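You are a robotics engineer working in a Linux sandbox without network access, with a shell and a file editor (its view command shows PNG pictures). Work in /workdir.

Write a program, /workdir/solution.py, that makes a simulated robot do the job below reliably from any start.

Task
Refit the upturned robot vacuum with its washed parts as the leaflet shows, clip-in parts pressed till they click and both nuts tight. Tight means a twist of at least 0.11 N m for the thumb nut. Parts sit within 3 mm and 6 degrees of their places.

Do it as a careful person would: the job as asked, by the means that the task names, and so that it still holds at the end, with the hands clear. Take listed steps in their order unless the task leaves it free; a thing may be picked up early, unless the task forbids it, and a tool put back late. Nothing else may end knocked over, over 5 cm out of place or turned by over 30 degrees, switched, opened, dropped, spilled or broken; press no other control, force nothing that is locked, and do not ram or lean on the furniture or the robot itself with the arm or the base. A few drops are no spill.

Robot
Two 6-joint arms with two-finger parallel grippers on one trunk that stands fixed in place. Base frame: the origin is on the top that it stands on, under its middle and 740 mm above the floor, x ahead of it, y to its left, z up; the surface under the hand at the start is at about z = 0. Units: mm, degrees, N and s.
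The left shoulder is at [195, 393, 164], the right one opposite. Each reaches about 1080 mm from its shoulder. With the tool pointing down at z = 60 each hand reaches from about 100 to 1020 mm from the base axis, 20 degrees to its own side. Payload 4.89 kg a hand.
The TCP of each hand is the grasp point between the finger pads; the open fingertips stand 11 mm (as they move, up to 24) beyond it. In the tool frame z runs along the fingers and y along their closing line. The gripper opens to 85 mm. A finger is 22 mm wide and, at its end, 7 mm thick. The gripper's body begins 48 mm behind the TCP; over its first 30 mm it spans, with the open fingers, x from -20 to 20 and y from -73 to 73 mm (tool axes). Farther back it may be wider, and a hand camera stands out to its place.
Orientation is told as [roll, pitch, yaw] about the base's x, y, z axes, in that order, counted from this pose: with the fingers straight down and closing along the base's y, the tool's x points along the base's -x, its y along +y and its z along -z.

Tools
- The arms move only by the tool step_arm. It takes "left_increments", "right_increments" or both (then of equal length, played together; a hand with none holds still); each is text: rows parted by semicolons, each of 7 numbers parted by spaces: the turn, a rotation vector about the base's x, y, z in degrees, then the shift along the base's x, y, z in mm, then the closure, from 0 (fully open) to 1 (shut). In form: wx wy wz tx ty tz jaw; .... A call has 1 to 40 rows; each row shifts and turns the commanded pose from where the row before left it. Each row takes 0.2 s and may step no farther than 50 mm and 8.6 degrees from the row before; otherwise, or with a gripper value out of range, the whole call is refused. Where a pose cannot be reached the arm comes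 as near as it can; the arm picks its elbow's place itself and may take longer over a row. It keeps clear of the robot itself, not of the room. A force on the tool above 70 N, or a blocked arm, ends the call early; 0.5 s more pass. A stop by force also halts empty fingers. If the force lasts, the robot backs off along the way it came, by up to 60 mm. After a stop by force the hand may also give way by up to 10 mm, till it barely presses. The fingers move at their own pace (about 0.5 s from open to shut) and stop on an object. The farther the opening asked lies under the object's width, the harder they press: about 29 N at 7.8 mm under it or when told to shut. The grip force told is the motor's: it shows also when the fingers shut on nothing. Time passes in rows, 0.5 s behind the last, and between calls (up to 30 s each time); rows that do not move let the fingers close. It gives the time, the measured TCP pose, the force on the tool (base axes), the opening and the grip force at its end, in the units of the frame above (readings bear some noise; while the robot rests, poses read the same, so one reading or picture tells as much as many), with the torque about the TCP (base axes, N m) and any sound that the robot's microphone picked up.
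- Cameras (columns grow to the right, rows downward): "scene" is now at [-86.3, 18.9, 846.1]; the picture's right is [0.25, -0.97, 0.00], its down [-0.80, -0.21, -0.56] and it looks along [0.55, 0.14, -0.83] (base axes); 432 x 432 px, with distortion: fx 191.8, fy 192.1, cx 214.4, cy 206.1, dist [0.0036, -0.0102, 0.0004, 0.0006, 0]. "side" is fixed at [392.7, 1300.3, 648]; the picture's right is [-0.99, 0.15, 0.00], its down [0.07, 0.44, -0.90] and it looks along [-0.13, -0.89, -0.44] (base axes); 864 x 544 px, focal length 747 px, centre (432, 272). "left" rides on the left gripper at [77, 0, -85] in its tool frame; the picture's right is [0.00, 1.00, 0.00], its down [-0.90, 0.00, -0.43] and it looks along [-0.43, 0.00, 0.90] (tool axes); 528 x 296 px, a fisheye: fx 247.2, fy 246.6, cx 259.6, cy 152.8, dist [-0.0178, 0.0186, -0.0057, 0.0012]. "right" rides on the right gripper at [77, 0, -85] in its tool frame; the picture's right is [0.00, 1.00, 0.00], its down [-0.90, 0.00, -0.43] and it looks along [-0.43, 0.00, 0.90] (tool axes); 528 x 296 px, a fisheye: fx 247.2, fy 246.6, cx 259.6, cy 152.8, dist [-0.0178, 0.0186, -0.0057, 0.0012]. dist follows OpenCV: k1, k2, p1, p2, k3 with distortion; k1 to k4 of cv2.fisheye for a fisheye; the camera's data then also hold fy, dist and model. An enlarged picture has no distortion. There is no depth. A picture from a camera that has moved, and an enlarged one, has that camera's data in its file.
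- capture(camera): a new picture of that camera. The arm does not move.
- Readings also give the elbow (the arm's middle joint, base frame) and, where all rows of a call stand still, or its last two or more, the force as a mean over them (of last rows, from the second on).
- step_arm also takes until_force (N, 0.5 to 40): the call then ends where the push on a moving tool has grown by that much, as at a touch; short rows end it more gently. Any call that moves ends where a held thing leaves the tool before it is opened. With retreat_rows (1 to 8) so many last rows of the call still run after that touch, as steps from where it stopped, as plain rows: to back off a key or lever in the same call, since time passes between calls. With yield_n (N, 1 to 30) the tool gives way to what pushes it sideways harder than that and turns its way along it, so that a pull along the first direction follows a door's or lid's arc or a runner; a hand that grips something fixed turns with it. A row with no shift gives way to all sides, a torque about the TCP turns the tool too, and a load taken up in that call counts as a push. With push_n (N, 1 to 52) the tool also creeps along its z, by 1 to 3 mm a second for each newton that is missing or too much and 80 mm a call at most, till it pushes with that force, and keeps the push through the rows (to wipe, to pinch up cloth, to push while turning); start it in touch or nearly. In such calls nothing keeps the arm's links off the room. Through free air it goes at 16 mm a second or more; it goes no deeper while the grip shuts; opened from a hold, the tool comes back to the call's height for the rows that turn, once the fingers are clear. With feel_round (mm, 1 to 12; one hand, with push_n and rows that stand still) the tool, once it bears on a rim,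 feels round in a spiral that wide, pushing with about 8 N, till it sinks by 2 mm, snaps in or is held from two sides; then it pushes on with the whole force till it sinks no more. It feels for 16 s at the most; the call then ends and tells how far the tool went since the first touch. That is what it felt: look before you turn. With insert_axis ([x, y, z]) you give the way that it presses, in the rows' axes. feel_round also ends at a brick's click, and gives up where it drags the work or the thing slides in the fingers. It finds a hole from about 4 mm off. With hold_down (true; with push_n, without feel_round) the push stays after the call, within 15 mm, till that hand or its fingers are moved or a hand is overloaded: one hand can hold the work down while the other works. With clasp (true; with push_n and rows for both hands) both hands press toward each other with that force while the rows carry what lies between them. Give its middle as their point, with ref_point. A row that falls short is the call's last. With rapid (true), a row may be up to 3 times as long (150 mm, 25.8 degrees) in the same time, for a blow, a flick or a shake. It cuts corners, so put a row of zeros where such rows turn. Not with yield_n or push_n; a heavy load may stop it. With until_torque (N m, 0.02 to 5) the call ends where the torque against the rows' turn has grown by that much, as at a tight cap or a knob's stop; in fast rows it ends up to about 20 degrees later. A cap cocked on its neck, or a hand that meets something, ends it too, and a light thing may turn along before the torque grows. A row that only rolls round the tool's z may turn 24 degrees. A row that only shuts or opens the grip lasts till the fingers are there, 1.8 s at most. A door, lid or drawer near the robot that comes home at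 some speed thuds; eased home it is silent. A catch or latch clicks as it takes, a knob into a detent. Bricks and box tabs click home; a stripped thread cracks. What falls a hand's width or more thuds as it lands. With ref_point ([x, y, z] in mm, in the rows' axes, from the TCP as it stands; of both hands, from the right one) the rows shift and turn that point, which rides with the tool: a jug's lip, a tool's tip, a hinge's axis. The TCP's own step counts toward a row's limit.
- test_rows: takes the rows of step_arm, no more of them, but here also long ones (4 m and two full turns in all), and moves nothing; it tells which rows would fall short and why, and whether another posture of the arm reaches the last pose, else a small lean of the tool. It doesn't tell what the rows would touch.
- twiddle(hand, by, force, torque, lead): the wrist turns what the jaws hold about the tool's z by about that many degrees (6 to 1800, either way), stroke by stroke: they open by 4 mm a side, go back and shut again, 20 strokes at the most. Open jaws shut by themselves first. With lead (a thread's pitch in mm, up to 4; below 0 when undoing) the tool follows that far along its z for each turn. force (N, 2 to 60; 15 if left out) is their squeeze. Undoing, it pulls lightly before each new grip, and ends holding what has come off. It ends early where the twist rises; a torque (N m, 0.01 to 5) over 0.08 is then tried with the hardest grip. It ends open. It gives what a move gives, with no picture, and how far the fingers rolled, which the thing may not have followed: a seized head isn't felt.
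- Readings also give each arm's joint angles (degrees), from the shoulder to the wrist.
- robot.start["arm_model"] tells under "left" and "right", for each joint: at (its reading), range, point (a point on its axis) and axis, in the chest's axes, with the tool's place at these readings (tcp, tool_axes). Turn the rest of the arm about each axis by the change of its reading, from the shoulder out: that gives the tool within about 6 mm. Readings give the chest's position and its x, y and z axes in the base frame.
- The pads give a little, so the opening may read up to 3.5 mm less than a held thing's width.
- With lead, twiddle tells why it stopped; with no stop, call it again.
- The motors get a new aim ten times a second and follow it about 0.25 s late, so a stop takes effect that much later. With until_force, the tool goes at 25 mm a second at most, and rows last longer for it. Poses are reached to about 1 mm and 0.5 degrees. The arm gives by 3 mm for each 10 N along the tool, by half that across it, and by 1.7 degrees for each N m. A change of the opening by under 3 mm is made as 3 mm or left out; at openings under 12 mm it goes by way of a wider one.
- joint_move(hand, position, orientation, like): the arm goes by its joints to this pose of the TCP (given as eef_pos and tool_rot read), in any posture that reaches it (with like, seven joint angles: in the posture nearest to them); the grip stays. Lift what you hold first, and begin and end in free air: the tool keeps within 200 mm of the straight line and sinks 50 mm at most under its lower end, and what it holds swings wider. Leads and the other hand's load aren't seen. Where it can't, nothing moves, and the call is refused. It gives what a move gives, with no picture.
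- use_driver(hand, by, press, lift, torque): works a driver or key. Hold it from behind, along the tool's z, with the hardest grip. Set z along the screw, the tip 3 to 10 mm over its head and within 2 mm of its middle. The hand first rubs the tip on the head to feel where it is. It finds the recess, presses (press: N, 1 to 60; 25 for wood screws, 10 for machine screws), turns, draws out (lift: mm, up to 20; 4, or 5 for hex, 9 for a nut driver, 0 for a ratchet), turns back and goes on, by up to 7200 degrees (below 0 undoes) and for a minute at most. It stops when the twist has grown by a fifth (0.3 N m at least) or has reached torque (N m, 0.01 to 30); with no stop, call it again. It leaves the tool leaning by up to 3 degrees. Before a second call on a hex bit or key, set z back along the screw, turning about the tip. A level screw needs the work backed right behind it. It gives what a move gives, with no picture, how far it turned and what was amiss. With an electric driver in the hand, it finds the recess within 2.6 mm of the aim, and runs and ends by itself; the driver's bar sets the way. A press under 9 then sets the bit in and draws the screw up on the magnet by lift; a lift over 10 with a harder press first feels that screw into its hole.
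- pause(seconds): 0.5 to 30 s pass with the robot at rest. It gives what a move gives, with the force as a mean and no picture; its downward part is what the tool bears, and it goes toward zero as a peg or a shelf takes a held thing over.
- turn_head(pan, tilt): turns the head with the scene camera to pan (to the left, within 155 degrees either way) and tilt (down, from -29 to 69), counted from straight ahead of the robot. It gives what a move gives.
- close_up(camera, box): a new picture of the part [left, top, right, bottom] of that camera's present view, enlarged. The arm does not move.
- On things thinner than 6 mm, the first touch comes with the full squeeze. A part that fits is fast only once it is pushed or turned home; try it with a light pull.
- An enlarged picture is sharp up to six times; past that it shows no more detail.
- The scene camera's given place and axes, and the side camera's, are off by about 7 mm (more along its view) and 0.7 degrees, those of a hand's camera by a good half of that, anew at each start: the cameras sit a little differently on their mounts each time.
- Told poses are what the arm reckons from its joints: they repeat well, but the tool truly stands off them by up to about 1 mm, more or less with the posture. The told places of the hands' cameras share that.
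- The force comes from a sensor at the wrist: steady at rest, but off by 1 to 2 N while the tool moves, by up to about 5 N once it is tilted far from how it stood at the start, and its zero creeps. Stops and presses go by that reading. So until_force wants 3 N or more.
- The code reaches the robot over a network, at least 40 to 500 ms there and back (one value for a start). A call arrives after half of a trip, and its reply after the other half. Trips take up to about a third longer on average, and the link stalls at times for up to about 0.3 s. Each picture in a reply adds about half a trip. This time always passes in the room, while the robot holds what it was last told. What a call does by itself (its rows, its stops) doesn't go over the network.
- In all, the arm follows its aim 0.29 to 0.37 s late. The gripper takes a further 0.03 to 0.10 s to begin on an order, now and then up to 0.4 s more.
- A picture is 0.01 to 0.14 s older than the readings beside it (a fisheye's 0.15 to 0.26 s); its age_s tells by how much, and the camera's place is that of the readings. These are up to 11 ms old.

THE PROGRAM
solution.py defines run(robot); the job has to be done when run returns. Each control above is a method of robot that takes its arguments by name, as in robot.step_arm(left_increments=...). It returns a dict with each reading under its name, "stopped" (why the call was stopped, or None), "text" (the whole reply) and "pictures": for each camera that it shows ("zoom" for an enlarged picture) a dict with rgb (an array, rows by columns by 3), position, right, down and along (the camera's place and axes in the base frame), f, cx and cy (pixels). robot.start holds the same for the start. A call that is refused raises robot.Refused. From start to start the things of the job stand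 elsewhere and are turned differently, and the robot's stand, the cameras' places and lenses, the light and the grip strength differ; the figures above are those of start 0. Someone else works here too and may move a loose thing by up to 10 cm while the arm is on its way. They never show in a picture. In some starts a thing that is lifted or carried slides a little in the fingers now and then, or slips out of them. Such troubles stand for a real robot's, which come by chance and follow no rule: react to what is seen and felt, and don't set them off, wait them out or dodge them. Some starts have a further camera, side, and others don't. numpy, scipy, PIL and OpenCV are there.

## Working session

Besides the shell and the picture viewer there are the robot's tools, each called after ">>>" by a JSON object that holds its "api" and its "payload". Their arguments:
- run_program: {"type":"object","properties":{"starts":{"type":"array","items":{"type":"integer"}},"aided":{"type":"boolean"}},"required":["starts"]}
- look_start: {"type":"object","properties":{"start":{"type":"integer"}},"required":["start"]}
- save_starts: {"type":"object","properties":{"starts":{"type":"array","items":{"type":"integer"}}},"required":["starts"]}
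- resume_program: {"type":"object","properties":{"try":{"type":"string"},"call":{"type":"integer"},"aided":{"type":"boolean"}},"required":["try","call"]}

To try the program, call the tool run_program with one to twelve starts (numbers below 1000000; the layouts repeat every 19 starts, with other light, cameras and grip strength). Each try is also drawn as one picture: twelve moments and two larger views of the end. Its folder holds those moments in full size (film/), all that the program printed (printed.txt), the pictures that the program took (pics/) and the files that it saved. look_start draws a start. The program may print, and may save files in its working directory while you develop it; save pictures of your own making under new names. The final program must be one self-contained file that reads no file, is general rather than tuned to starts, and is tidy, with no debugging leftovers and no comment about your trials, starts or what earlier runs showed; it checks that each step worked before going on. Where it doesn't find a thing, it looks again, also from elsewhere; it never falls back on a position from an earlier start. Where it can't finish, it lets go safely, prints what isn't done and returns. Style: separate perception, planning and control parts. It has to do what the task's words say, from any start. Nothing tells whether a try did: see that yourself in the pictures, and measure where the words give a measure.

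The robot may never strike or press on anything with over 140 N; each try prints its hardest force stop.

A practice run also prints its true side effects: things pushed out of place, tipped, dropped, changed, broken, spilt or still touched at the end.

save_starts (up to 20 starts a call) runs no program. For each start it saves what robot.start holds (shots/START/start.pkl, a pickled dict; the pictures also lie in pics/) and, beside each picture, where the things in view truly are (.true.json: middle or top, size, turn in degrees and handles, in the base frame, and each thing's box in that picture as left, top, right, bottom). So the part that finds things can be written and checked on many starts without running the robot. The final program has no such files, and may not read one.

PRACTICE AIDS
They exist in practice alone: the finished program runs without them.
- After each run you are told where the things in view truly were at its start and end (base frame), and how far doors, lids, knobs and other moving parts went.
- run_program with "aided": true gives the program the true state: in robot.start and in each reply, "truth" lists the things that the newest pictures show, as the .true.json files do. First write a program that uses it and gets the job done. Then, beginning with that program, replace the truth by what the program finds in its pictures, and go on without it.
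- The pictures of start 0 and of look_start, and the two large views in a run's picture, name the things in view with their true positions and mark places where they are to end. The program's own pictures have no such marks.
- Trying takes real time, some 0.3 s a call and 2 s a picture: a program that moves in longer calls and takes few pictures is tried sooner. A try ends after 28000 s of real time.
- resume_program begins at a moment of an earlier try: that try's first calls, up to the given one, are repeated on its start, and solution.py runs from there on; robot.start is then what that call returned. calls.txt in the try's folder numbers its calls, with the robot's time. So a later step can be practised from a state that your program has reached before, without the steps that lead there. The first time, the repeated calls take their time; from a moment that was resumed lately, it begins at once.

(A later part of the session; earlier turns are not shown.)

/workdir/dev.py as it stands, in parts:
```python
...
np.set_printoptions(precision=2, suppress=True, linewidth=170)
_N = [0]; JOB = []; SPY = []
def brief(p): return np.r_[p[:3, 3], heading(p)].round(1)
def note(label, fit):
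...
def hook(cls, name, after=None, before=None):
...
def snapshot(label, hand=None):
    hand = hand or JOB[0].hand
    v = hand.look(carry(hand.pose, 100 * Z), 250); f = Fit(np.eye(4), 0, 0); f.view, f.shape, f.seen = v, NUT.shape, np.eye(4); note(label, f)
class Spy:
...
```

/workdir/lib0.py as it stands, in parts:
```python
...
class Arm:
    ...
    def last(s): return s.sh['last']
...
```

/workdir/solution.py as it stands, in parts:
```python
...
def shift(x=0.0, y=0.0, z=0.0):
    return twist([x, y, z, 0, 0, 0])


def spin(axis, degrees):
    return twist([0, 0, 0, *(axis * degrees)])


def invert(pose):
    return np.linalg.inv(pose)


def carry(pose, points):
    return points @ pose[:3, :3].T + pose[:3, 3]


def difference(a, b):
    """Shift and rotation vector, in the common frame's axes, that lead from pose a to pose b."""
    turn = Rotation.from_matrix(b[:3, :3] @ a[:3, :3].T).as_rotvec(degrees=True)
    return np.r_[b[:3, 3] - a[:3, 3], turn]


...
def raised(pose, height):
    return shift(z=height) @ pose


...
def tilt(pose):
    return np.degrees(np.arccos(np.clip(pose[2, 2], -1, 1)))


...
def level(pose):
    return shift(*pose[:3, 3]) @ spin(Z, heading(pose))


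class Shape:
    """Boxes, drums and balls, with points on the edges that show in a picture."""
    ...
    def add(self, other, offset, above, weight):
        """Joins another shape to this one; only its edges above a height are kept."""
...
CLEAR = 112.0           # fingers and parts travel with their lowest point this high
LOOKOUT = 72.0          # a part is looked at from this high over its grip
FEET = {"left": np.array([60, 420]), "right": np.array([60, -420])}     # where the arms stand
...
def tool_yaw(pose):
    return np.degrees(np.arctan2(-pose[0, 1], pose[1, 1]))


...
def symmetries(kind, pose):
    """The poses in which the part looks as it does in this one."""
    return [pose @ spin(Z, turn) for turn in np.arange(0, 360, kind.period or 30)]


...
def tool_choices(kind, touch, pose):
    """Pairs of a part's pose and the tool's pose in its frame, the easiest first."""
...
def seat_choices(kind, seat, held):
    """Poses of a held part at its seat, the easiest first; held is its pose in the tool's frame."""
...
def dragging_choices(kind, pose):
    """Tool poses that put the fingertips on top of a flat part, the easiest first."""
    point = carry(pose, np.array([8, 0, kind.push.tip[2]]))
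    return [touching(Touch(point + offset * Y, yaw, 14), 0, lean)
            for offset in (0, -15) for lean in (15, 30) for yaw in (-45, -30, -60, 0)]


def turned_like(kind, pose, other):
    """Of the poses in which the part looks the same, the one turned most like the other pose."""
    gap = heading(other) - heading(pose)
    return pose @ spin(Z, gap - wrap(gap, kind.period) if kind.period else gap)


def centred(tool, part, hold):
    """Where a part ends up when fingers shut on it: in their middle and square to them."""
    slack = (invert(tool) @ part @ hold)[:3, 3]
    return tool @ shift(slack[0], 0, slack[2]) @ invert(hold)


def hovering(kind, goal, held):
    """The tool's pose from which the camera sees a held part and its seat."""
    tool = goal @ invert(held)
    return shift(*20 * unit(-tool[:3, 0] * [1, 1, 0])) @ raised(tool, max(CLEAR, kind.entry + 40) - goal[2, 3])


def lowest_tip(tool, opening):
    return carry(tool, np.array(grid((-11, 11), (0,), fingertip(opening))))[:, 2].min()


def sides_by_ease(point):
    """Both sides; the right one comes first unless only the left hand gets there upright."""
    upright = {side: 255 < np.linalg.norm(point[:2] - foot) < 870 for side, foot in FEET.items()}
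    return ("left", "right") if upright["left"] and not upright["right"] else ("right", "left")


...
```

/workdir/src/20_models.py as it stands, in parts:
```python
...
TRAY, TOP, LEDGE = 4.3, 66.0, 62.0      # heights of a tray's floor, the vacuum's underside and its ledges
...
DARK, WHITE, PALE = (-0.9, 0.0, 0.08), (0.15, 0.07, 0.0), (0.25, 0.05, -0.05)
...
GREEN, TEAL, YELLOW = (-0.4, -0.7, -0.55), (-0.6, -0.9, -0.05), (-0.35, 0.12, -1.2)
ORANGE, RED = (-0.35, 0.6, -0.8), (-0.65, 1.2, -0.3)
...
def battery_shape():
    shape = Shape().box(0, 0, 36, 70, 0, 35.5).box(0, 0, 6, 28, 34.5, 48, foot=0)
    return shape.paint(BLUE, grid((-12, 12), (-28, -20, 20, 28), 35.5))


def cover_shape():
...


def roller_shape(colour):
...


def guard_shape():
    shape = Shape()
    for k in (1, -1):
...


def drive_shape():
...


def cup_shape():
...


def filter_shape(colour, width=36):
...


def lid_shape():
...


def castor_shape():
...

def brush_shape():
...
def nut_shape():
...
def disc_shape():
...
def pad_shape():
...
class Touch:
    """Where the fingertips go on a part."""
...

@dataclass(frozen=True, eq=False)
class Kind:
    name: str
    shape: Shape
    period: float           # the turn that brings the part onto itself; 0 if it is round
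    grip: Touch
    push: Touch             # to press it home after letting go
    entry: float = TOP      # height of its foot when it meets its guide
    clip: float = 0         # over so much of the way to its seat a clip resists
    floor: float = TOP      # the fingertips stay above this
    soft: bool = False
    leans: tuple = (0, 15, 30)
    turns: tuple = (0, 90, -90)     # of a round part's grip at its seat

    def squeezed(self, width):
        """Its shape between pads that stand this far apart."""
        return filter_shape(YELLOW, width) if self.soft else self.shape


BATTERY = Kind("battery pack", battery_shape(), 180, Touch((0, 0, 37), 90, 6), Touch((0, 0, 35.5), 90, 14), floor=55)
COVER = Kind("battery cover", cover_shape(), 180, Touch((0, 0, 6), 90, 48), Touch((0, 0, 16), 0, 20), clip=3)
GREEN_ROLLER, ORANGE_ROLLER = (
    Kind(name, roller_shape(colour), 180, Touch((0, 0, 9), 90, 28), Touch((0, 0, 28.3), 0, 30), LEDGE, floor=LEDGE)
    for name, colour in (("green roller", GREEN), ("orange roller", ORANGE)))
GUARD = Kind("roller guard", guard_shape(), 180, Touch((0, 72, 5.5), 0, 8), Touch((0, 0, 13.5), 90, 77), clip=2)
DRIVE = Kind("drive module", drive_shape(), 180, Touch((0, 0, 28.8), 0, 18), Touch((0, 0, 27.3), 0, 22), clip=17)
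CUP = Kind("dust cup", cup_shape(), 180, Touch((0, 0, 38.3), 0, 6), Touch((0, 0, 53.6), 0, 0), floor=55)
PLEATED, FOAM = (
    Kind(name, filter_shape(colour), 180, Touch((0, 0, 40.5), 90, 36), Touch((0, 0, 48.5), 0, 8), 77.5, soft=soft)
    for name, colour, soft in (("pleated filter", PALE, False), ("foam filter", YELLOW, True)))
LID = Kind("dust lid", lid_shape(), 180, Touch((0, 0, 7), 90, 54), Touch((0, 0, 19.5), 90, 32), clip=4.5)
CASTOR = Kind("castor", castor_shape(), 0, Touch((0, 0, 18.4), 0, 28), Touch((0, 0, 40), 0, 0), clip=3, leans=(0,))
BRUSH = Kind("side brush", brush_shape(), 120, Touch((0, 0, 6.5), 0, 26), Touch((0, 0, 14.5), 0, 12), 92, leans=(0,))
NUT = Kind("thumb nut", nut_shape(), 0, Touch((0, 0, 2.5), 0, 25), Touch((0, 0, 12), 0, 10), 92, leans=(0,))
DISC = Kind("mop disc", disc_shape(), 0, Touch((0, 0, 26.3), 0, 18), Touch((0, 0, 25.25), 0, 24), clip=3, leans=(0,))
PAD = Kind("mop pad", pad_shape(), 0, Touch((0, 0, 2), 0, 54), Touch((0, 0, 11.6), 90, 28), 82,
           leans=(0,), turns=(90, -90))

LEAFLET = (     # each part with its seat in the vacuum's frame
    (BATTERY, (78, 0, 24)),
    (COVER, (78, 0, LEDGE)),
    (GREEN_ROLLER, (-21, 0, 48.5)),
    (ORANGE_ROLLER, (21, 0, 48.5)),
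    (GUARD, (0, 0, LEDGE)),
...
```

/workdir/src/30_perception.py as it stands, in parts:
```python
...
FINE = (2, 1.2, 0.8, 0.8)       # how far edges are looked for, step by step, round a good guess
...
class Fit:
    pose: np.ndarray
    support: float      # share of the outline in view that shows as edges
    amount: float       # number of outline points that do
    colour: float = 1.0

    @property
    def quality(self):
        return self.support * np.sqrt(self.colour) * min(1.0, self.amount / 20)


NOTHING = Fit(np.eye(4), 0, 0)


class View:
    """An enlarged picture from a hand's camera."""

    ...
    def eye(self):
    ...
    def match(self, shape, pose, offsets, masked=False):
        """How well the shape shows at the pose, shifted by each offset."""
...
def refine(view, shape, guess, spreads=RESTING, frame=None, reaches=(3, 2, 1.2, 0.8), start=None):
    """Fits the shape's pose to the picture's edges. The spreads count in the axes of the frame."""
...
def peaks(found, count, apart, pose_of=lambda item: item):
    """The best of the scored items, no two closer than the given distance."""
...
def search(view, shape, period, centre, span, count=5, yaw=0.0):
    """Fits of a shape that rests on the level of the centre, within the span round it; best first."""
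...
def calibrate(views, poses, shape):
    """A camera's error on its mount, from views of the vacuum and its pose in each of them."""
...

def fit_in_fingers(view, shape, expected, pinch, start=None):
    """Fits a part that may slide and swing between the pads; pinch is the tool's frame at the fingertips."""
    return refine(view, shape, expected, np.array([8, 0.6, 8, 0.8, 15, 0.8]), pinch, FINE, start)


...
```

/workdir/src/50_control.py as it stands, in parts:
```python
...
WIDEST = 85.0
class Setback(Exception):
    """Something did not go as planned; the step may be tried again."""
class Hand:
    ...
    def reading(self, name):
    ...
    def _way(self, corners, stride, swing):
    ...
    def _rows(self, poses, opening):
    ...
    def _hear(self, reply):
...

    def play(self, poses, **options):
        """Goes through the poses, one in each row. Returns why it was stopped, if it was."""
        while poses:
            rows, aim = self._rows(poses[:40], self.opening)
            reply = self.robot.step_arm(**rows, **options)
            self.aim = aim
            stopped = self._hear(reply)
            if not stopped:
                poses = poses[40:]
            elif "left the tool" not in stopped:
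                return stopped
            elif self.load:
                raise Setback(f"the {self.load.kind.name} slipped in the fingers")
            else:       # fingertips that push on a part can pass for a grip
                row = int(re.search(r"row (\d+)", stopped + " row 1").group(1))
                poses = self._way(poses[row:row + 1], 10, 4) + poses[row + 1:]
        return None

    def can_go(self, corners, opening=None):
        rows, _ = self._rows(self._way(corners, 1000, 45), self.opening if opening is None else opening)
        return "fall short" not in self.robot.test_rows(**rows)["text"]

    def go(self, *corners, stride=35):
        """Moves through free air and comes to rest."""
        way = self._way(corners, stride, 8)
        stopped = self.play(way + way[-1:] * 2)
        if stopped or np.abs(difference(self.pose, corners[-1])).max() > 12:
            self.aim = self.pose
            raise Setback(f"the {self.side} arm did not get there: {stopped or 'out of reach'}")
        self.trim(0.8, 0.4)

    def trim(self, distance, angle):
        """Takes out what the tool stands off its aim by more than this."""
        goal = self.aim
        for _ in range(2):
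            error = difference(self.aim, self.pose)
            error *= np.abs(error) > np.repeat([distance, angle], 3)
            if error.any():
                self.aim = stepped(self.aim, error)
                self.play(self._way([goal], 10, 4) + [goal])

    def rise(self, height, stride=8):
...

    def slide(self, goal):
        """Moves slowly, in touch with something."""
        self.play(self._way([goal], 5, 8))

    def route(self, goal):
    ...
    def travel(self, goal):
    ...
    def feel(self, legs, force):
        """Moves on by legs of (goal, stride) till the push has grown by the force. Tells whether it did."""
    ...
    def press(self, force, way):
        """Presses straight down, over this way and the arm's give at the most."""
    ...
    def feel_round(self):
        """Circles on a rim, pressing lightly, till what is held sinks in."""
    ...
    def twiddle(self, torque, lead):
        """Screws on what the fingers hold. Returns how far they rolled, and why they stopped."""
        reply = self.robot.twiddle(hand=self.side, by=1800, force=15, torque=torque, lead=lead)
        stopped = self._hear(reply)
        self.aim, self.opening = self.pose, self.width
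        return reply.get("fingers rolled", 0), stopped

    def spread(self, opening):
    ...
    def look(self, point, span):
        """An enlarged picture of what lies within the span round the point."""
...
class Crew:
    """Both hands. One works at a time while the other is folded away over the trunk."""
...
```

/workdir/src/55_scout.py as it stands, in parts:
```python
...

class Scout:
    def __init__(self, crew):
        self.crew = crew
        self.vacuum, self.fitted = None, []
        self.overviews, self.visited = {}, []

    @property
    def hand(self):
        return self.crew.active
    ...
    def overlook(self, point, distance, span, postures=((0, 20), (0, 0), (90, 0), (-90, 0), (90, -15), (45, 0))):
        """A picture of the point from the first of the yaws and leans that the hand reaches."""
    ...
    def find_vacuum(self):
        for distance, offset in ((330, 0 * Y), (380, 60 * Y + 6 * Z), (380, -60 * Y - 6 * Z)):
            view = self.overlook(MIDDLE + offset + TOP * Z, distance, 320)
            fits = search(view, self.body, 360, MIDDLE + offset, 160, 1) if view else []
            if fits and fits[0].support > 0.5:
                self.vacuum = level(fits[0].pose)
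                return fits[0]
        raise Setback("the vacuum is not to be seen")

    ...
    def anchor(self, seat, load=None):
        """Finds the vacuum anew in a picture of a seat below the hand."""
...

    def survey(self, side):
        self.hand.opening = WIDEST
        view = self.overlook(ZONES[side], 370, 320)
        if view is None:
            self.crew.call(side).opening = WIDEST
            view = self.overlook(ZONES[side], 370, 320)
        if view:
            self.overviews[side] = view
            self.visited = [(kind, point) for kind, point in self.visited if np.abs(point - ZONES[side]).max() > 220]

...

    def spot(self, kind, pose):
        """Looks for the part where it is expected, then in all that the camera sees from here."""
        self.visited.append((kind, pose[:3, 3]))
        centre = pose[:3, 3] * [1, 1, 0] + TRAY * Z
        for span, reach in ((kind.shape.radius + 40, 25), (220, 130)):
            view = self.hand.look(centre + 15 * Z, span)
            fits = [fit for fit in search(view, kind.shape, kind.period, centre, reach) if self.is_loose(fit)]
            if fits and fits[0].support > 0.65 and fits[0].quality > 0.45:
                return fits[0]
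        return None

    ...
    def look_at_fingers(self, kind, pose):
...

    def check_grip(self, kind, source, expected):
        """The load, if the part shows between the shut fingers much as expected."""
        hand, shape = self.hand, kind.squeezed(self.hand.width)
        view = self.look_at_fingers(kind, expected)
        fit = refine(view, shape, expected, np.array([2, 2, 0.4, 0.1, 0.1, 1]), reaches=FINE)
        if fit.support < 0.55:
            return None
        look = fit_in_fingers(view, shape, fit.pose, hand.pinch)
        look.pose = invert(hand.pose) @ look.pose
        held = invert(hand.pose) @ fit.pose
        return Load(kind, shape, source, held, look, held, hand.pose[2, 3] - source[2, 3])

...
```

```bash
cd /workdir && for s in 5 10; do echo "--- $s"; grep -A9 "== foam" runs/018_start$s/printed.txt | cut -c1-190; done; grep -h "foam" -A1 runs/018_start*/printed.txt | grep "width" | cut -c1-40; n=$(grep -A9 "== foam" runs/018_start10/printed.txt | grep -o "STOPPED #[0-9]*" | head -1 | tr -dc 0-9); grep -A1 -E "^#($((n-1))|$n|$((n+1))|$((n+2))|$((n+3))|$((n+4))|$((n+5))|$((n+6))|$((n+7))) " runs/018_start10/log.txt | cut -c1-520
```

```text
--- 5
== foam filter (-94, 26, 27) #321 t=589
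  [61] rough foam filter [ 412.4 -130.5    4.3    0.7] tilt 0.1 s0.92 n82 c0.80
  [62] spot foam filter [ 412.6 -131.3    4.2    2.1] tilt 0.1 s1.00 n80 c0.96
  grip by right yaw -88 lean 0
  STOPPED #328 stopped in row 2 (right hand): the held thing left the tool; the commanded pose is now the measured one
  [63] gripped foam filter [ 412.4 -132.9    3.9    2.1] tilt 0.0 s0.93 n41 c0.93
   width 30.4 grip 10.5 vs expected [-1.54 -0.3   0.25 -0.    0.   -0.05] loose [-0.57  0.09  1.98 -0.06 -0.41 -0.23] s1.00
  [64] held foam filter [266.1 103.3 108.7   0.3] tilt 0.6 s0.82 n41 c0.73
   slide [-2.27  0.16  6.62 -0.04  0.94  0.12] width 28.4 SLID
  [65] anchor [360.2  99.6   0.2   0.1] tilt 0.0 s0.92 n310 c0.80
--- 10
== foam filter (-94, 26, 27) #277 t=529
  [59] rough foam filter [ 421.5 -228.2    4.8    0.1] tilt 0.0 s1.00 n70 c0.57
  [60] spot foam filter [ 424.6 -225.3    4.1    0.1] tilt 0.1 s1.00 n80 c0.73
  grip by right yaw -90 lean 0
  STOPPED #284 stopped in row 2 (right hand): the held thing left the tool; the commanded pose is now the measured one
  [61] gripped foam filter [ 424.4 -225.4    4.4   -0.2] tilt 0.2 s1.00 n45 c0.60
   width 28.7 grip 5.8 vs expected [ 0.08 -0.16 -0.24 -0.02  0.    0.22] loose [ 0.04  0.1  -0.96 -0.18 -0.43  0.02] s1.00
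  STOPPED #286 stopped in row 3 (right hand): the held thing left the tool; the commanded pose is now the measured one
  SETBACK in take #286: the foam filter slipped in the fingers
  [62] trouble [0. 0. 0. 0.] tilt 0.0 s0.00 n0 c1.00
   width 28.7 grip 5.8 vs expected [ 0.0
   slide [-0.65  0.15  2.44 -0.09  0.19 
   width 28.9 grip 4.3 vs expected [-0.3
   slide [-0.27 -0.24  0.47  0.1   0.16 
   width 28.4 grip 5.6 vs expected [-0.3
   slide [-0.82  0.06  1.94  0.06 -0.13 
   width 28.7 grip 3.5 vs expected [ 0.2
   slide [-0.58  0.35  0.63 -0.04 -1.01 
   width 28.8 grip 4.0 vs expected [ 0.5
   slide [-0.43  0.35  0.53  0.02 -0.14 
   width 28.8 grip 4.9 vs expected [ 0.1
   slide [-0.32  0.01  0.38  0.04 -0.67 
   width 28.9 grip 4.4 vs expected [ 0.1
   slide [-0.19 -0.69 -0.33  0.11 -0.09 
   width 30.4 grip 10.5 vs expected [-1.
   slide [-2.27  0.16  6.62 -0.04  0.94 
   slide [-1.39 -0.01  5.39  0.13  2.79 
   slide [-0.42 -0.3   2.93  0.31  2.45 
   slide [-1.66  0.08  4.95  0.18  2.4  
   slide [-0.5  -0.49  1.8   0.35  2.08 
   slide [-0.84 -0.65  1.29  0.44  1.65 
   slide [-0.68 -0.25  0.05  0.21  1.03 
   slide [ 0.01 -0.54 -0.54  0.33  0.74 
   width 28.8 grip 4.3 vs expected [ 0.2
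   slide [-0.55 -0.02  0.56 -0.05 -0.5  
   width 28.8 grip 4.0 vs expected [ 0.3
   slide [-0.02  0.53  0.37 -0.11  0.35 
   width 28.4 grip 5.0 vs expected [-0.2
   slide [ 0.49  0.3  -0.03  0.21 -0.14 
   width 28.3 grip 4.5 vs expected [-0.1
   slide [ 0.06 -0.56 -0.19  0.11 -0.53 
#283 step_arm {'right_increments': '17 rows .. .0 0.0 -3.0 0.459; -0.0 0.0 -0.0 0.0 0.0 0.0 0.459', 'until_force': 5}
   -> time: 539.5 | right_eef_pos: [424.6, -224.9, 67.4] | right_tool_rot: [0.0, -0.2, -90.0] | right_wrist_force: [0.2, -0.2, 0.7] | right_wrist_torque: [0.03, 0.04, 0.01] | right_grip_width: 46.4 | right_grip_force: 0.2 | right_joint angles: [9.4, 2.2, 0.0, 133.2, 135.4, 90.2, 99.4] | right_elbow: [75.1, -410.0, 589.0] | right joints allow a turn about the tool's z of: [70.0, -270.0] | stops so far: 1, the hardest at 78 N
#284 step_arm {'right_increments': '0.0 0.0 0.0 0.0 0.0 0.0 0.682; 0.0 0.0 0.0 0.0 0.0 0.0 0.682'}
   -> time: 541.2 | right_eef_pos: [424.6, -224.9, 67.8] | right_tool_rot: [0.0, -0.2, -90.0] | right_wrist_force: [-0.1, -0.5, 1.6] | right_mean force: [-0.21, -0.46, 1.77] | right_wrist_torque: [0.06, 0.05, -0.02] | right_grip_width: 28.7 | right_grip_force: 5.8 | right_joint angles: [9.4, 2.2, 0.0, 133.2, 135.3, 90.2, 99.4] | right_elbow: [75.1, -410.0, 589.0] | right joints allow a turn about the tool's z of: [70.0, -270.0] | stops so far: 1, the hardest at 78 N | stopped in row 2 (right hand): the held thing l
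#285 close_up {'camera': 'right', 'box': [186, 104, 331, 248]}
   -> 3.34 times; it has an f, cx and cy of its own
#286 step_arm {'right_increments': '5 rows .. 0 0.0 0.0 0.0 0.682; 0.0 0.0 0.0 0.0 0.0 0.0 0.682'}
   -> time: 542.5 | right_eef_pos: [424.0, -225.0, 85.9] | right_tool_rot: [0.0, -0.2, -90.0] | right_wrist_force: [0.3, -0.7, -0.1] | right_wrist_torque: [0.1, 0.06, -0.01] | right_grip_width: 28.4 | right_grip_force: 0.0 | right_joint angles: [9.4, -0.2, 0.0, 131.9, 131.7, 90.2, 99.4] | right_elbow: [58.2, -413.1, 588.8] | right joints allow a turn about the tool's z of: [70.0, -270.0] | stops so far: 1, the hardest at 78 N | stopped in row 3 (right hand): the held thing left the tool; the commanded pose is now t
#287 close_up {'camera': 'right', 'box': [38, 0, 480, 295]}
   -> 0.68 times; it has an f, cx and cy of its own
#288 step_arm {'right_increments': '0.0 0.0 0.0 0.0 0.0 0.0 0.682; 0.0 0.0 0.0 0.0 0.0 0.0 0.682'}
   -> time: 543.8 | right_eef_pos: [424.0, -225.0, 85.9] | right_tool_rot: [0.0, -0.2, -90.0] | right_wrist_force: [0.3, -0.5, 0.2] | right_mean force: [0.31, -0.56, 0.09] | right_wrist_torque: [0.08, 0.04, -0.01] | right_grip_width: 28.4 | right_grip_force: 0.0 | right_joint angles: [9.4, -0.2, 0.0, 131.9, 131.6, 90.2, 99.4] | right_elbow: [58.2, -413.1, 588.8] | right joints allow a turn about the tool's z of: [70.0, -270.0] | stops so far: 1, the hardest at 78 N
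#289 step_arm {'right_increments': '8 rows .. 0.0 0.0 -0.0 0.682; 0.0 0.0 0.0 0.0 0.0 -0.0 0.682'}
   -> time: 546.1 | right_eef_pos: [423.9, -225.0, 175.7] | right_tool_rot: [0.0, -0.2, -90.0] | right_wrist_force: [0.2, -0.5, -0.1] | right_mean force: [-0.14, -0.52, 0.28] | right_wrist_torque: [0.08, 0.03, -0.01] | right_grip_width: 28.4 | right_grip_force: 0.0 | right_joint angles: [9.4, -8.6, 0.0, 123.7, 115.0, 90.2, 99.4] | right_elbow: [-4.0, -424.1, 584.0] | right joints allow a turn about the tool's z of: [70.0, -270.0] | stops so far: 1, the hardest at 78 N
#290 test_rows {'right_increments': '0.2 0.0 1.3 -183.9 231.1 5.2 0.682; -0.0 0.0 -0.0 -0.5 20.0 -90.2 0.682'}
   -> every row is in reach
#291 step_arm {'right_increments': '11 rows ..  -0.0 0.0 0.682; -0.0 0.0 -0.0 -0.0 -0.0 0.0 0.682'}
   -> time: 549.1 | right_eef_pos: [239.8, 6.4, 180.9] | right_tool_rot: [0.1, -0.1, -88.6] | right_wrist_force: [0.5, -0.5, 0.3] | right_mean force: [-0.17, -0.04, 0.19] | right_wrist_torque: [0.09, 0.08, -0.01] | right_grip_width: 28.4 | right_grip_force: 0.0 | right_joint angles: [50.4, -1.6, 0.0, 116.6, 115.0, 90.1, 139.0] | right_elbow: [47.1, -424.9, 588.9] | right joints allow a turn about the tool's z of: [30.0, -310.0] | stops so far: 1, the hardest at 78 N
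```

```bash
cd /workdir && cp -r src src_v2 && python3 - <<'E'
import re
def sub(f,a,b):
    t=open(f).read(); assert t.count(a)==1,(f,a,t.count(a)); open(f,'w').write(t.replace(a,b))
def between(f,a,b,new):
    t=open(f).read(); i=t.index(a); j=t.index(b,i) if b else len(t); open(f,'w').write(t[:i]+new+t[j:])

m='src/20_models.py'
between(m,'@dataclass(frozen=True, eq=False)','LEAFLET = (','''@dataclass(frozen=True, eq=False)
class Kind:
    name: str
    shape: Shape
    period: float           # the turn that brings the part onto itself; 0 if it is round
    grip: Touch
    push: Touch             # to press it home after letting go
    guided: float           # within this height over its seat the part is in its guide
    entry: float = TOP      # height of its foot when it meets its guide
    floor: float = TOP      # the fingertips stay above this
    clips: bool = False
    soft: bool = False
    leans: tuple = (0, 15, 30)
    turns: tuple = (0, 90, -90)     # of a round part's grip at its seat

    def squeezed(self, width):
        """Its shape between pads that stand this far apart."""
        return filter_shape(YELLOW, width) if self.soft else self.shape


BATTERY = Kind("battery pack", battery_shape(), 180, Touch((0, 0, 37), 90, 6), Touch((0, 0, 35.5), 90, 14),
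               guided=28, floor=55)
COVER = Kind("battery cover", cover_shape(), 180, Touch((0, 0, 5), 90, 48), Touch((0, 0, 16), 0, 20),
             guided=4.5, clips=True)
GREEN_ROLLER, ORANGE_ROLLER = (
    Kind(name, roller_shape(colour), 180, Touch((0, 0, 9), 90, 28), Touch((0, 0, 28.3), 0, 30),
         guided=8, entry=LEDGE, floor=LEDGE)
    for name, colour in (("green roller", GREEN), ("orange roller", ORANGE)))
GUARD = Kind("roller guard", guard_shape(), 180, Touch((0, 72, 4), 0, 8), Touch((0, 0, 13.5), 90, 77),
             guided=2.5, clips=True)
DRIVE = Kind("drive module", drive_shape(), 180, Touch((0, 0, 28.8), 0, 18), Touch((0, 0, 27.3), 0, 22),
             guided=22, clips=True)
CUP = Kind("dust cup", cup_shape(), 180, Touch((0, 0, 38.3), 0, 6), Touch((0, 0, 53.6), 0, 0),
           guided=28, floor=55)
PLEATED, FOAM = (
    Kind(name, filter_shape(colour), 180, Touch((0, 0, 29), 90, 36), Touch((0, 0, 48.5), 0, 8),
         guided=24, entry=77.5, soft=soft)
    for name, colour, soft in (("pleated filter", PALE, False), ("foam filter", YELLOW, True)))
LID = Kind("dust lid", lid_shape(), 180, Touch((0, 0, 5), 90, 54), Touch((0, 0, 19.5), 90, 32),
           guided=6, clips=True)
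CASTOR = Kind("castor", castor_shape(), 0, Touch((0, 0, 18.4), 0, 28), Touch((0, 0, 40), 0, 0),
              guided=10, clips=True, leans=(0,))
BRUSH = Kind("side brush", brush_shape(), 120, Touch((0, 0, 6.5), 0, 26), Touch((0, 0, 14.5), 0, 12),
             guided=18, entry=92, leans=(0,))
NUT = Kind("thumb nut", nut_shape(), 0, Touch((0, 0, 2.5), 0, 25), Touch((0, 0, 12), 0, 10),
           guided=10, entry=92, leans=(0,))
DISC = Kind("mop disc", disc_shape(), 0, Touch((0, 0, 26.3), 0, 18), Touch((0, 0, 25.25), 0, 24),
            guided=10, clips=True, leans=(0,))
PAD = Kind("mop pad", pad_shape(), 0, Touch((0, 0, 2), 0, 54), Touch((0, 0, 11.6), 90, 28),
           guided=3, entry=82, leans=(0,), turns=(90, -90))

''')

p='src/30_perception.py'
between(p,'def fit_in_fingers',None,'''def fit_slid(view, shape, expected, pinch):
    """Fits a part that may have slid down between the pads; pinch is the tool's frame at the fingertips."""
    fits = [refine(view, shape, raised(expected, -slide), np.array([0.3, 0.5, leeway, 0.3, 0.3, 0.5]), pinch, FINE[1:])
            for slide, leeway in [(0, 0.3)] + [(slide, 1.2) for slide in np.arange(3, 16, 1.5)]]
    best = max(fits, key=lambda fit: fit.support)
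    return best if best.support > fits[0].support + 0.07 else fits[0]


def fit_swung(view, shape, expected, pinch):
    """Fits a part that has slid and swung. Of two poses that look alike, the nearer one is taken."""
    offsets = np.array([(x, 0, z) for x in np.arange(-14, 15, 1.5) for z in np.arange(-4, 20, 1.5)]) @ pinch[:3, :3].T
    found = []
    for turn in range(-60, 61, 3):
        pose = pinch @ spin(Y, turn) @ invert(pinch) @ expected
        scores = view.match(shape, pose, offsets, masked=True)
        found.append((scores.max(), shift(*offsets[scores.argmax()]) @ pose))
    fits = [refine(view, shape, expected, np.array([8, 0.6, 8, 0.8, 15, 0.8]), pinch, FINE, start)
            for start in [expected] + peaks(found, 6, 1.0)]
    return max(fits, key=lambda fit: fit.support - 0.003 * np.abs(difference(expected, fit.pose)).max())
''')

c='src/50_control.py'
between(c,'    @property\n    def hang','    @property\n    def pinch','''    @property
    def gripping(self):
        return self.reading("grip_force") > 1.5 and self.width > 2.5

    @property
    def hang(self):
        """How far the load reaches below the TCP. Empty fingers allow for a part astray on the vacuum."""
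        return self.load.hang if self.load else 55.0

''')
between(c,'    def play(','    def can_go','''    def play(self, poses, **options):
        """Goes through the poses, one in each row. Returns why it was stopped, if it was."""
        false_alarms = 0
        while poses:
            rows, aim = self._rows(poses[:40], self.opening)
            reply = self.robot.step_arm(**rows, **options)
            self.aim = aim
            stopped = self._hear(reply)
            if self.load and not self.gripping:
                raise Setback(f"the {self.load.kind.name} slipped out of the fingers")
            if not stopped:
                poses = poses[40:]
            elif "left the tool" in stopped and false_alarms < 5:
                false_alarms += 1
                row = min(int(re.search(r"row (\\d+)", stopped + " row 1").group(1)), len(poses) - 1)
                poses = self._way([poses[row]], 10, 4) + poses[row + 1:]
            else:
                return stopped
        return None

''')
between(c,'    def go(','    def trim','''    def go(self, *corners, stride=35):
        """Moves through free air and comes to rest."""
        way = self._way(corners, stride, 8)
        stopped = self.play(way + way[-1:] * 2)
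        if stopped or np.linalg.norm(self.reading("wrist_force")) > 15:
            raise Setback(f"the {self.side} hand met something on its way")
        if np.abs(difference(self.pose, corners[-1])).max() > 12:
            raise Setback(f"the {self.side} hand fell short of its goal")
        self.trim(0.8, 0.4)

''')
sub(c,'''    def slide(self, goal):''','''    def retreat(self):
        """Rises to the travelling height from wherever the tool has come to stand."""
        for _ in range(3):
            self.aim = self.pose
            gap = CLEAR + self.hang - self.aim[2, 3]
            if gap > 2:
                way = self._way([raised(self.aim, gap)], 12, 8)
                self.play(way + way[-1:] * 2)
        self.aim = self.pose

    def slide(self, goal):''')
sub(c,'''"""Screws on what the fingers hold. Returns how far they rolled, and why they stopped."""
        reply = self.robot.twiddle(hand=self.side, by=1800, force=15, torque=torque, lead=lead)
        stopped = self._hear(reply)
        self.aim, self.opening = self.pose, self.width
        return reply.get("fingers rolled", 0), stopped''','''"""Screws on what lies between the fingers, for a while. Returns why it was stopped, if it was."""
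        stopped = self._hear(self.robot.twiddle(hand=self.side, by=1800, force=15, torque=torque, lead=lead))
        self.aim, self.opening = self.pose, self.width
        return stopped''')

s='src/55_scout.py'
between(s,'ZONES = ','class Scout','''MIDDLE = np.array([340, 70, 0])     # of the bench before the robot
ZONES = {"left": np.array([350, 380, TRAY]), "right": np.array([350, -250, TRAY])}      # either side of it
OUTLOOKS = ((55 * X, 370), (-60 * X, 270), (130 * X, 270))      # over a zone: where to look, and from how far


@dataclass
class Load:
    """A part in the fingers. Its poses are given in the tool's frame."""
    kind: Kind
    shape: Shape
    gripped: np.ndarray     # as the fingers shut
    support: float          # how well it showed then
    held: np.ndarray        # when last seen
    hang: float             # how far it reaches below the TCP

    @property
    def has_shifted(self):
        return np.abs(difference(self.gripped, self.held)).max() > 2.5


''')
sub(s,'self.vacuum = level(fits[0].pose)','self.vacuum = raised(level(fits[0].pose), -fits[0].pose[2, 3])')
between(s,'    def survey(','    def spot(','''    def survey(self, side, outlook=OUTLOOKS[0]):
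        point, distance = ZONES[side] + outlook[0], outlook[1]
        self.hand.opening = WIDEST
        view = self.overlook(point, distance, 0.86 * distance)
        if view is None:
            self.crew.call(side).opening = WIDEST
            view = self.overlook(point, distance, 0.86 * distance)
        if view:
            self.overviews[side] = view
            self.visited = [(kind, point) for kind, point in self.visited if np.abs(point - ZONES[side]).max() > 240]

    def is_loose(self, fit):
        """Whether it lies clear of the vacuum, and of the leaflet that stands behind it."""
        x, y = fit.pose[:2, 3] - self.vacuum[:2, 3]
        return np.hypot(x, y) > 160 and (x < 180 or abs(y) > 230)

    def remembered(self, kind):
        """The best fit of the part in the overviews that has not been visited yet."""
        fits = [fit for side, view in self.overviews.items()
                for fit in search(view, kind.shape, kind.period, ZONES[side], 200) if self.is_loose(fit)
                and not any(k is kind and np.linalg.norm(point - fit.pose[:3, 3]) < 20 for k, point in self.visited)]
        return max(fits, key=lambda fit: fit.quality, default=NOTHING)

    def rough_place(self, kind):
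        fit = self.remembered(kind)
        for outlook in OUTLOOKS:
            for side in ZONES:
                if fit.quality < 0.48:
                    self.survey(side, outlook)
                    fit = max(fit, self.remembered(kind), key=lambda fit: fit.quality)
        if fit.quality < 0.3:
            raise Setback(f"the {kind.name} is not to be seen")
        return fit.pose

''')
sub(s,'fits[0].support > 0.65 and fits[0].quality > 0.45','fits[0].support > 0.68 and fits[0].quality > 0.47')
between(s,'    def check_grip(',None,'''    def check_grip(self, kind, expected):
        """The load, if the part shows between the shut fingers much as expected."""
        hand, shape = self.hand, kind.squeezed(self.hand.width)
        view = self.look_at_fingers(kind, expected)
        fit = refine(view, shape, expected, np.array([2, 2, 0.4, 0.1, 0.1, 1]), reaches=FINE)
        if fit.support < 0.55:
            return None
        held = invert(hand.pose) @ fit.pose
        return Load(kind, shape, held, fit.support, held, hand.pose[2, 3] - expected[2, 3])

    def check_load(self, load):
        """Compares the part in the fingers with how it looked at first, and notes where it has slid to."""
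        tool, pinch = self.hand.pose, self.hand.pinch
        expected = tool @ load.gripped
        view = self.look_at_fingers(load.kind, expected)
        fit = fit_slid(view, load.shape, expected, pinch)
        if fit.support < load.support - 0.12:
            fit = max(fit, fit_swung(view, load.shape, expected, pinch),
                      key=lambda other: other.support + 0.1 * (other is fit))
        still = np.abs(difference(expected, fit.pose)).max() < 1.0
        load.held = load.gripped if still else invert(tool) @ fit.pose
        return fit

    def check_seat(self, kind, pose):
        """Fits the part near this pose on the vacuum. A brush may have swivelled on its stud."""
        view = self.hand.look(pose[:3, 3] * [1, 1, 0] + TOP * Z, kind.shape.radius + 35)
        sunk = kind.floor - 10 if kind.floor < LEDGE else TOP + 0.5
        shape = Shape().add(kind.shape, np.zeros(3), sunk - pose[2, 3], 1.0)
        shape.spots = kind.shape.spots
        fits = [refine(view, shape, pose @ spin(Z, turn), np.array([1.5, 1.5, 0.3, 0.3, 0.3, 3]), reaches=FINE)
                for turn in (range(-60, 60, 5) if kind is BRUSH else (0,))]
        return max(fits, key=lambda fit: fit.quality)
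''')
E
cat > src/60_job.py <<'E'
# ======================================================================================
# The job
# ======================================================================================

TOUCH, PRESS = 6, 38        # forces to feel for a seat and to press a clip home
TIGHT, PITCH = 0.16, 1.25   # a thumb nut's twist in N m, and its thread
NUDGES = ((0, 0), (0, 0), (0.7, 0), (-0.7, 0), (0, 0.7), (0, -0.7))     # of one aim at a seat after another
ATTEMPTS = 6


class Job:
    def __init__(self, robot):
        self.troubles = (Setback, robot.Refused)
        self.crew = Crew(robot)
        self.scout = Scout(self.crew)
        self.home = None        # where the present part lay on its tray
        self.seen = None        # where it was last seen loose
        self.resting = None     # its seat, once it is in its guide
        self.clicks = 0         # heard before it went in

    @property
    def hand(self):
        return self.crew.active

    @property
    def load(self):
        return self.hand.load

    def call(self, side):
        hand = self.crew.call(side)
        if hand.mount is None:
            self.scout.calibrate()
        return hand

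    # ---- taking

    def reach_for(self, kind, pose):
        """The part's pose and the tool's pose on it for the easiest grip that the hand reaches."""
        for part, hold in tool_choices(kind, kind.grip, pose):
            tool = part @ hold
            way = self.hand.route(raised(tool, LOOKOUT)) + [tool, raised(tool, CLEAR - part[2, 3])]
            if self.hand.can_go(way, kind.grip.width + 10):
                return part, hold
        return None

    def drag_closer(self, kind, pose):
        """Draws a flat part out from beside the left arm's foot till it can be gripped."""
        hand = self.hand
        pose = max(symmetries(kind, pose), key=lambda p: p[:2, 0] @ (p[:2, 3] - FEET["left"]))
        distance = next((d for d in (25, 40, 58) if self.reach_for(kind, pose @ shift(d - 6))), 62)
        pull = shift(*distance * pose[:3, 0])
        for tool in dragging_choices(kind, pose):
            if hand.can_go(hand.route(raised(tool, 50)) + [raised(tool, -3), pull @ tool], 14):
                hand.opening = 14
                hand.travel(raised(tool, 50))
                if hand.feel([(raised(tool, 8), 5), (raised(tool, -6), 1)], 3):
                    hand.play([raised(hand.aim, -2.5)] * 2)
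                    hand.slide(pull @ hand.aim)
                hand.rise(50, 15)
                return pull @ pose
        return pose

    def plan_take(self, kind, pose):
        for side in sides_by_ease(pose[:3, 3]):
            self.call(side)
            plan = self.reach_for(kind, pose)
            if not plan and kind is COVER and side == "right":
                plan = self.reach_for(kind, self.drag_closer(kind, pose))
            if plan:
                return plan
        raise Setback(f"no hand reaches the {kind.name}")

    def grip(self, kind, part, hold):
        """Goes down round the part and shuts the fingers. Tells whether they hold it."""
        hand, tool, width = self.hand, part @ hold, kind.grip.width
        hand.opening = width + 10
        if not hand.feel([(raised(tool, 55), 5), (raised(tool, 6), 5), (tool, 3), (tool, 1)], 5):
            hand.spread(width - (14 if kind.soft else 9))
            if hand.gripping and -(14 if kind.soft else 3) < hand.width - width < 2.5:
                hand.load = self.scout.check_grip(kind, centred(hand.pose, part, hold))
            if hand.load and not hand.feel([(raised(tool, 20), 5)], 12):
                return True
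            hand.load = None
            hand.spread(width + 10)
        hand.rise(tool[2, 3] + LOOKOUT - hand.aim[2, 3], 15)
        return False

    def take(self, kind):
        pose, self.seen = self.seen, None
        for _ in range(8):
            pose = self.scout.rough_place(kind) if pose is None else pose
            part, hold = self.plan_take(kind, pose)
            self.hand.opening = max(kind.grip.width + 12, 60)
            self.hand.travel(raised(part @ hold, LOOKOUT))
            fit = self.scout.spot(kind, part)
            pose = turned_like(kind, level(fit.pose), part) if fit else None
            if fit and np.abs(difference(part, pose)).max() < 15:
                self.home = pose if self.home is None else self.home
                if self.hand.can_go([raised(pose @ hold, 55), pose @ hold], kind.grip.width + 10):
                    if self.grip(kind, pose, hold):
                        return
        raise Setback(f"the {kind.name} could not be gripped")

    # ---- placing

    def reach_with_load(self, place):
        """The easiest of the load's like poses at that place which the hand reaches."""
        load = self.load
        for goal in seat_choices(load.kind, place, load.held):
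            way = self.hand.route(hovering(load.kind, goal, load.held)) + [goal @ invert(load.held)]
            if self.hand.can_go(way):
                return goal
        return None

    def line_up(self, seat):
        """Carries the load over its seat and looks at both. Returns the pose that it is to end in."""
        hand, load, scout = self.hand, self.load, self.scout
        for _ in range(3):
            goal = self.reach_with_load(scout.vacuum @ shift(*seat))
            if goal is None:
                raise Setback(f"the {hand.side} hand does not reach the seat of the {load.kind.name}")
            on_vacuum = invert(scout.vacuum) @ goal
            hand.travel(hovering(load.kind, goal, load.held))
            if scout.check_load(load).support < 0.55:
                raise Setback(f"the {load.kind.name} does not show in the fingers")
            if scout.anchor(seat, load).support > 0.55:
                return scout.vacuum @ on_vacuum
            scout.find_vacuum()
        raise Setback("the vacuum does not show below the hand")

    def height_over(self, tool):
        return self.hand.pose[2, 3] - tool[2, 3]

    def lower(self, goal):
        """Lowers the load into its seat, as far as the fingers can go. Tells whether it is in its guide."""
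        hand, kind = self.hand, self.load.kind
        tool, depth = goal @ invert(self.load.held), kind.entry - goal[2, 3]
        above = raised(tool, depth + 6)
        if hand.feel([(above, 5), (above, 1), (above, 1)], TOUCH):
            return False
        hand.trim(0.4, 0.4)
        short = kind.floor + 0.7 - lowest_tip(tool, hand.width)
        end = short if short > 1 else -4
        legs = [(max(depth - 5, end), 1.5), (max(min(4, depth - 5), end), 3), (end, 1.5)]
        hand.feel([(raised(tool, height), stride) for height, stride in legs], 3.5 if kind.soft else TOUCH)
        if kind is NUT and self.height_over(tool) > kind.guided:
            hand.feel_round()
        if kind.clips and kind is not GUARD and short <= 1 and self.height_over(tool) < kind.guided:
            hand.press(PRESS, self.height_over(tool) + 2)
        return hand.clicks > self.clicks or self.height_over(tool) < kind.guided

    def put_in(self, seat):
        hand, load = self.hand, self.load
        for nudge in NUDGES:
            goal = self.line_up(seat)
            self.clicks = hand.clicks
            if self.lower(shift(*nudge) @ goal):
                self.resting = goal
                return
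            hand.rise(15)
            if load.has_shifted:
                break
        raise Setback(f"the {load.kind.name} does not go in")

    def let_go(self, kind):
        self.hand.load = None
        self.hand.spread(kind.grip.width + 6)
        self.hand.rise(30)

    def put_back(self):
        """Stands the load on its tray again, to be gripped afresh."""
        hand, load = self.hand, self.load
        self.scout.check_load(load)
        goal = self.reach_with_load(self.home)
        if goal is not None:
            tool = goal @ invert(load.held)
            hand.travel(hovering(load.kind, goal, load.held))
            hand.feel([(raised(tool, 70), 5), (raised(tool, 12), 5), (raised(tool, -6), 1.5)], 3.5)
            self.let_go(load.kind)
            self.seen = goal

    # ---- making fast

    def hover_over(self, kind, touch, pose, height):
        """Brings the fingertips to that height over their place on a part. Returns the tool's pose there."""
        hand = self.hand
        for part, hold in tool_choices(kind, touch, pose):
            tool = part @ hold
            if hand.can_go(hand.route(raised(tool, height)) + [tool], touch.width):
                hand.opening = touch.width
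                hand.travel(raised(tool, height))
                return tool
        raise Setback(f"the {hand.side} hand does not reach the seat of the {kind.name}")

    def push_home(self, kind, force):
        """Pushes on a part in its guide with the fingertips. Returns how high it then stands over its seat."""
        hand = self.hand
        tool = self.hover_over(kind, kind.push, self.resting, max(kind.guided + 10, 25))
        hand.feel([(raised(tool, 8), 4), (raised(tool, -6), 1.5)], min(force, TOUCH))
        if force > TOUCH and self.height_over(tool) > -4:
            hand.press(force, self.height_over(tool) + 4)
        height = self.height_over(tool)
        hand.rise(30)
        return height

    def tighten(self):
        """Screws down the nut that stands on its stud."""
        hand = self.hand
        if not self.load:
            height = self.push_home(NUT, TOUCH)
            if not -3 < height < NUT.guided + 1:
                self.resting = None
                raise Setback("the thumb nut is not on its stud")
            tool = self.hover_over(NUT, Touch(NUT.grip.tip, 0, 33), raised(self.resting, height), 30)
            hand.feel([(tool, 3)], TOUCH)
        hand.load, stopped = None, None
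        for _ in range(6):
            if not stopped and lowest_tip(hand.pose, NUT.grip.width) > self.resting[2, 3] - 1:
                stopped = hand.twiddle(TIGHT, PITCH)
        self.let_go(NUT)
        if "torque" not in (stopped or "") or abs(self.push_home(NUT, TOUCH)) > 2.5:
            raise Setback("the thumb nut is not tight")

    def press_in(self, kind):
        """Presses a clip-in part till it clicks."""
        for force in (PRESS, 40, 40):
            if self.hand.clicks == self.clicks:
                self.push_home(kind, force)
        if self.hand.clicks == self.clicks:
            self.resting = None
            raise Setback(f"the {kind.name} does not click")

    def settle(self, kind):
        """Makes sure by touch and by sight that a part which only lies in its seat is home."""
        height = self.push_home(kind, 3.5 if kind.soft else TOUCH)
        if height > 2:
            height = self.push_home(kind, 20)
        self.hand.opening = 70
        self.hand.rise(30, 35)
        fit = self.scout.check_seat(kind, self.resting)
        if abs(height) > 2.5 or fit.support < 0.4 or np.abs(difference(self.resting, fit.pose)).max() > 3:
            self.resting, self.seen = None, fit.pose if fit.support > 0.6 else None
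            raise Setback(f"the {kind.name} is not in its seat")

    def secure(self, kind):
        if kind is NUT:
            return self.tighten()
        if self.load:
            self.let_go(kind)
        return self.press_in(kind) if kind.clips else self.settle(kind)

    # ---- the whole

    def recover(self):
        """Lifts the hand clear after a setback, and frees it of its load."""
        hand = self.hand
        if self.load and not hand.gripping:
            hand.load = None
            self.scout.overviews = {}
        if not self.load:
            hand.spread(min(hand.width + 8, WIDEST))
        hand.retreat()
        if self.load:
            self.put_back()

    def persist(self, step, *arguments):
        trouble = None
        for _ in range(ATTEMPTS):
            try:
                if trouble:
                    self.recover()
                return step(*arguments)
            except self.troubles as setback:
                trouble = setback
        raise Setback(trouble)

    def begin(self):
        self.scout.survey("left")
        self.crew.call("right")
        self.scout.survey("right")
        self.scout.find_vacuum()
        self.call("right")

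    def fit(self, kind, seat):
        """Takes up the work on a part from where it stands."""
        if self.resting is None:
            if not self.load:
                self.take(kind)
            self.put_in(seat)
        self.secure(kind)
        self.scout.fitted.append((kind, seat))
        self.home = self.seen = self.resting = None

    def withdraw(self):
        """Sets down what is still held, and takes the hand clear."""
        hand = self.hand
        if self.load:
            hand.feel([(raised(hand.aim, self.load.hang - hand.aim[2, 3] - 5), 4)], 3.5)
            self.let_go(self.load.kind)
        hand.retreat()
        hand.travel(Crew.READY[hand.side])


def run(robot):
    job = Job(robot)
    try:
        job.persist(job.begin)
        for kind, seat in LEAFLET:
            job.persist(job.fit, kind, seat)
    except Setback as trouble:
        undone = ", ".join(kind.name for kind, _ in LEAFLET[len(job.scout.fitted):])
        print(f"Stopped because {trouble}. Not fitted: {undone}.")
    try:
        if job.load:
            job.persist(job.recover)
        job.persist(job.withdraw)
    except Setback as trouble:
        print(f"The hands are not clear: {trouble}.")
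E
python3 - <<'E'
t=open('/workdir/dev.py').read()
t=t.replace('_N = [0]; JOB','''_DEV = []; _print = print
def print(*a, **k):
    if not _DEV: _DEV.append(open("dev.txt", "w"))
    _print(*a, file=_DEV[0], flush=True)
    if a and str(a[0]).startswith(("Stopped", "The hands", "  SETBACK", "END", "Not")): _print(*[str(x)[:160] for x in a])
_N = [0]; JOB''',1)
open('/workdir/dev.py','w').write(t)
E
cat > hooks.py <<'E'
hook(Scout, "find_vacuum", lambda s, r: note("vacuum", r))
hook(Scout, "calibrate")
hook(Scout, "survey", before=lambda s, side, *a: print("  survey", side, a, "#%d" % SPY[0].count))
hook(Scout, "remembered", lambda s, r, kind: note("rough " + kind.name, r))
hook(Scout, "rough_place")
hook(Scout, "spot", lambda s, r, kind, pose: note(("spot " if r else "MISSED ") + kind.name, r or (SEARCHED[0] if SEARCHED else None)))
hook(Scout, "anchor", lambda s, r, *a: note("anchor", r))
def _grip(s, r, kind, expected):
    fit = LAST[-1]
    note(("gripped " if r else "NOT GRIPPED ") + kind.name, fit)
    print("   width", s.hand.width, "grip", s.hand.reading("grip_force"), "vs expected", difference(invert(s.hand.pose) @ expected, invert(s.hand.pose) @ fit.seen))
hook(Scout, "check_grip", _grip)
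def _load(s, r, load):
    note("held " + load.kind.name, r)
    print("   slide", difference(load.gripped, invert(s.hand.pose) @ r.pose), "width", s.hand.width, "" if load.held is load.gripped else "SLID")
hook(Scout, "check_load", _load)
def _seat(s, r, kind, pose): note("seated " + kind.name, r); print("   off", difference(pose, r.pose))
hook(Scout, "check_seat", _seat)
REF = [np.eye(4)]
def state(h): return "#%d" % SPY[0].count, difference(REF[0], h.pose).round(1), h.reading("wrist_force"), h.width
def _setref(s, goal): REF[0] = goal @ invert(s.load.held)
hook(Job, "lower", lambda s, r, goal: print("  lower ->", r), _setref)
def _gref(s, kind, part, hold): REF[0] = part @ hold; print("  grip by", s.hand.side, "yaw %.0f lean %.0f" % (tool_yaw(REF[0]), 180 - tilt(REF[0])), "#%d" % SPY[0].count)
hook(Job, "grip", lambda s, r, *a: r or print("  GRIP FAILED", *state(s.hand)), _gref)
hook(Hand, "feel", lambda s, r, legs, force: r and print("    feel", force, r, *state(s)))
hook(Hand, "feel_round", lambda s, r: print("    FEEL_ROUND", *state(s), s.reply["text"].split("\n")[-2:]))
hook(Hand, "twiddle", lambda s, r, *a: print("    twiddle", r, *state(s)))
hook(Job, "push_home", lambda s, r, *a: print("  pushed to %.1f" % r))
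hook(Job, "drag_closer", lambda s, r, kind, pose: print("  DRAG", brief(pose), brief(r)))
hook(Job, "put_back", before=lambda s: print("  PUT BACK"))
for _n in ("take", "put_in", "secure", "line_up", "tighten", "begin"): hook(Job, _n)
hook(Job, "recover", before=lambda s: (print("  RECOVER", brief(s.hand.pose), "t=%.1f" % SPY[0].last["time"]), snapshot("trouble")))
def _fit(s, kind, seat):
    print("==", kind.name, seat, "#%d" % SPY[0].count, "t=%.0f" % SPY[0].last["time"])
hook(Job, "fit", before=_fit)
_init = Job.__init__
def _newinit(s, robot): JOB.append(s); _init(s, robot)
Job.__init__ = _newinit
def _final(s):
    if s.load: return
    s.hand.opening = WIDEST
    view = s.scout.overlook(carry(s.scout.vacuum, TOP * Z), 300, 170)
    cv2.imwrite("final.jpg", view.image[..., ::-1].astype(np.uint8))
    print("END fitted", len(s.scout.fitted), "t=%.0f" % SPY[0].last["time"])
hook(Job, "withdraw", before=_final)
E
cat > run1.py <<'E'
_run = run
def run(robot): _run(Spy(robot))
E
sed -i 's/printed.txt/dev.txt/' stats.py
python3 build.py dev.py hooks.py run1.py && python3 -m pyflakes solution.py 2>/dev/null | head; python3 -c "import solution"; ls dev.txt 2>/dev/null
```

```text
(no output)
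```

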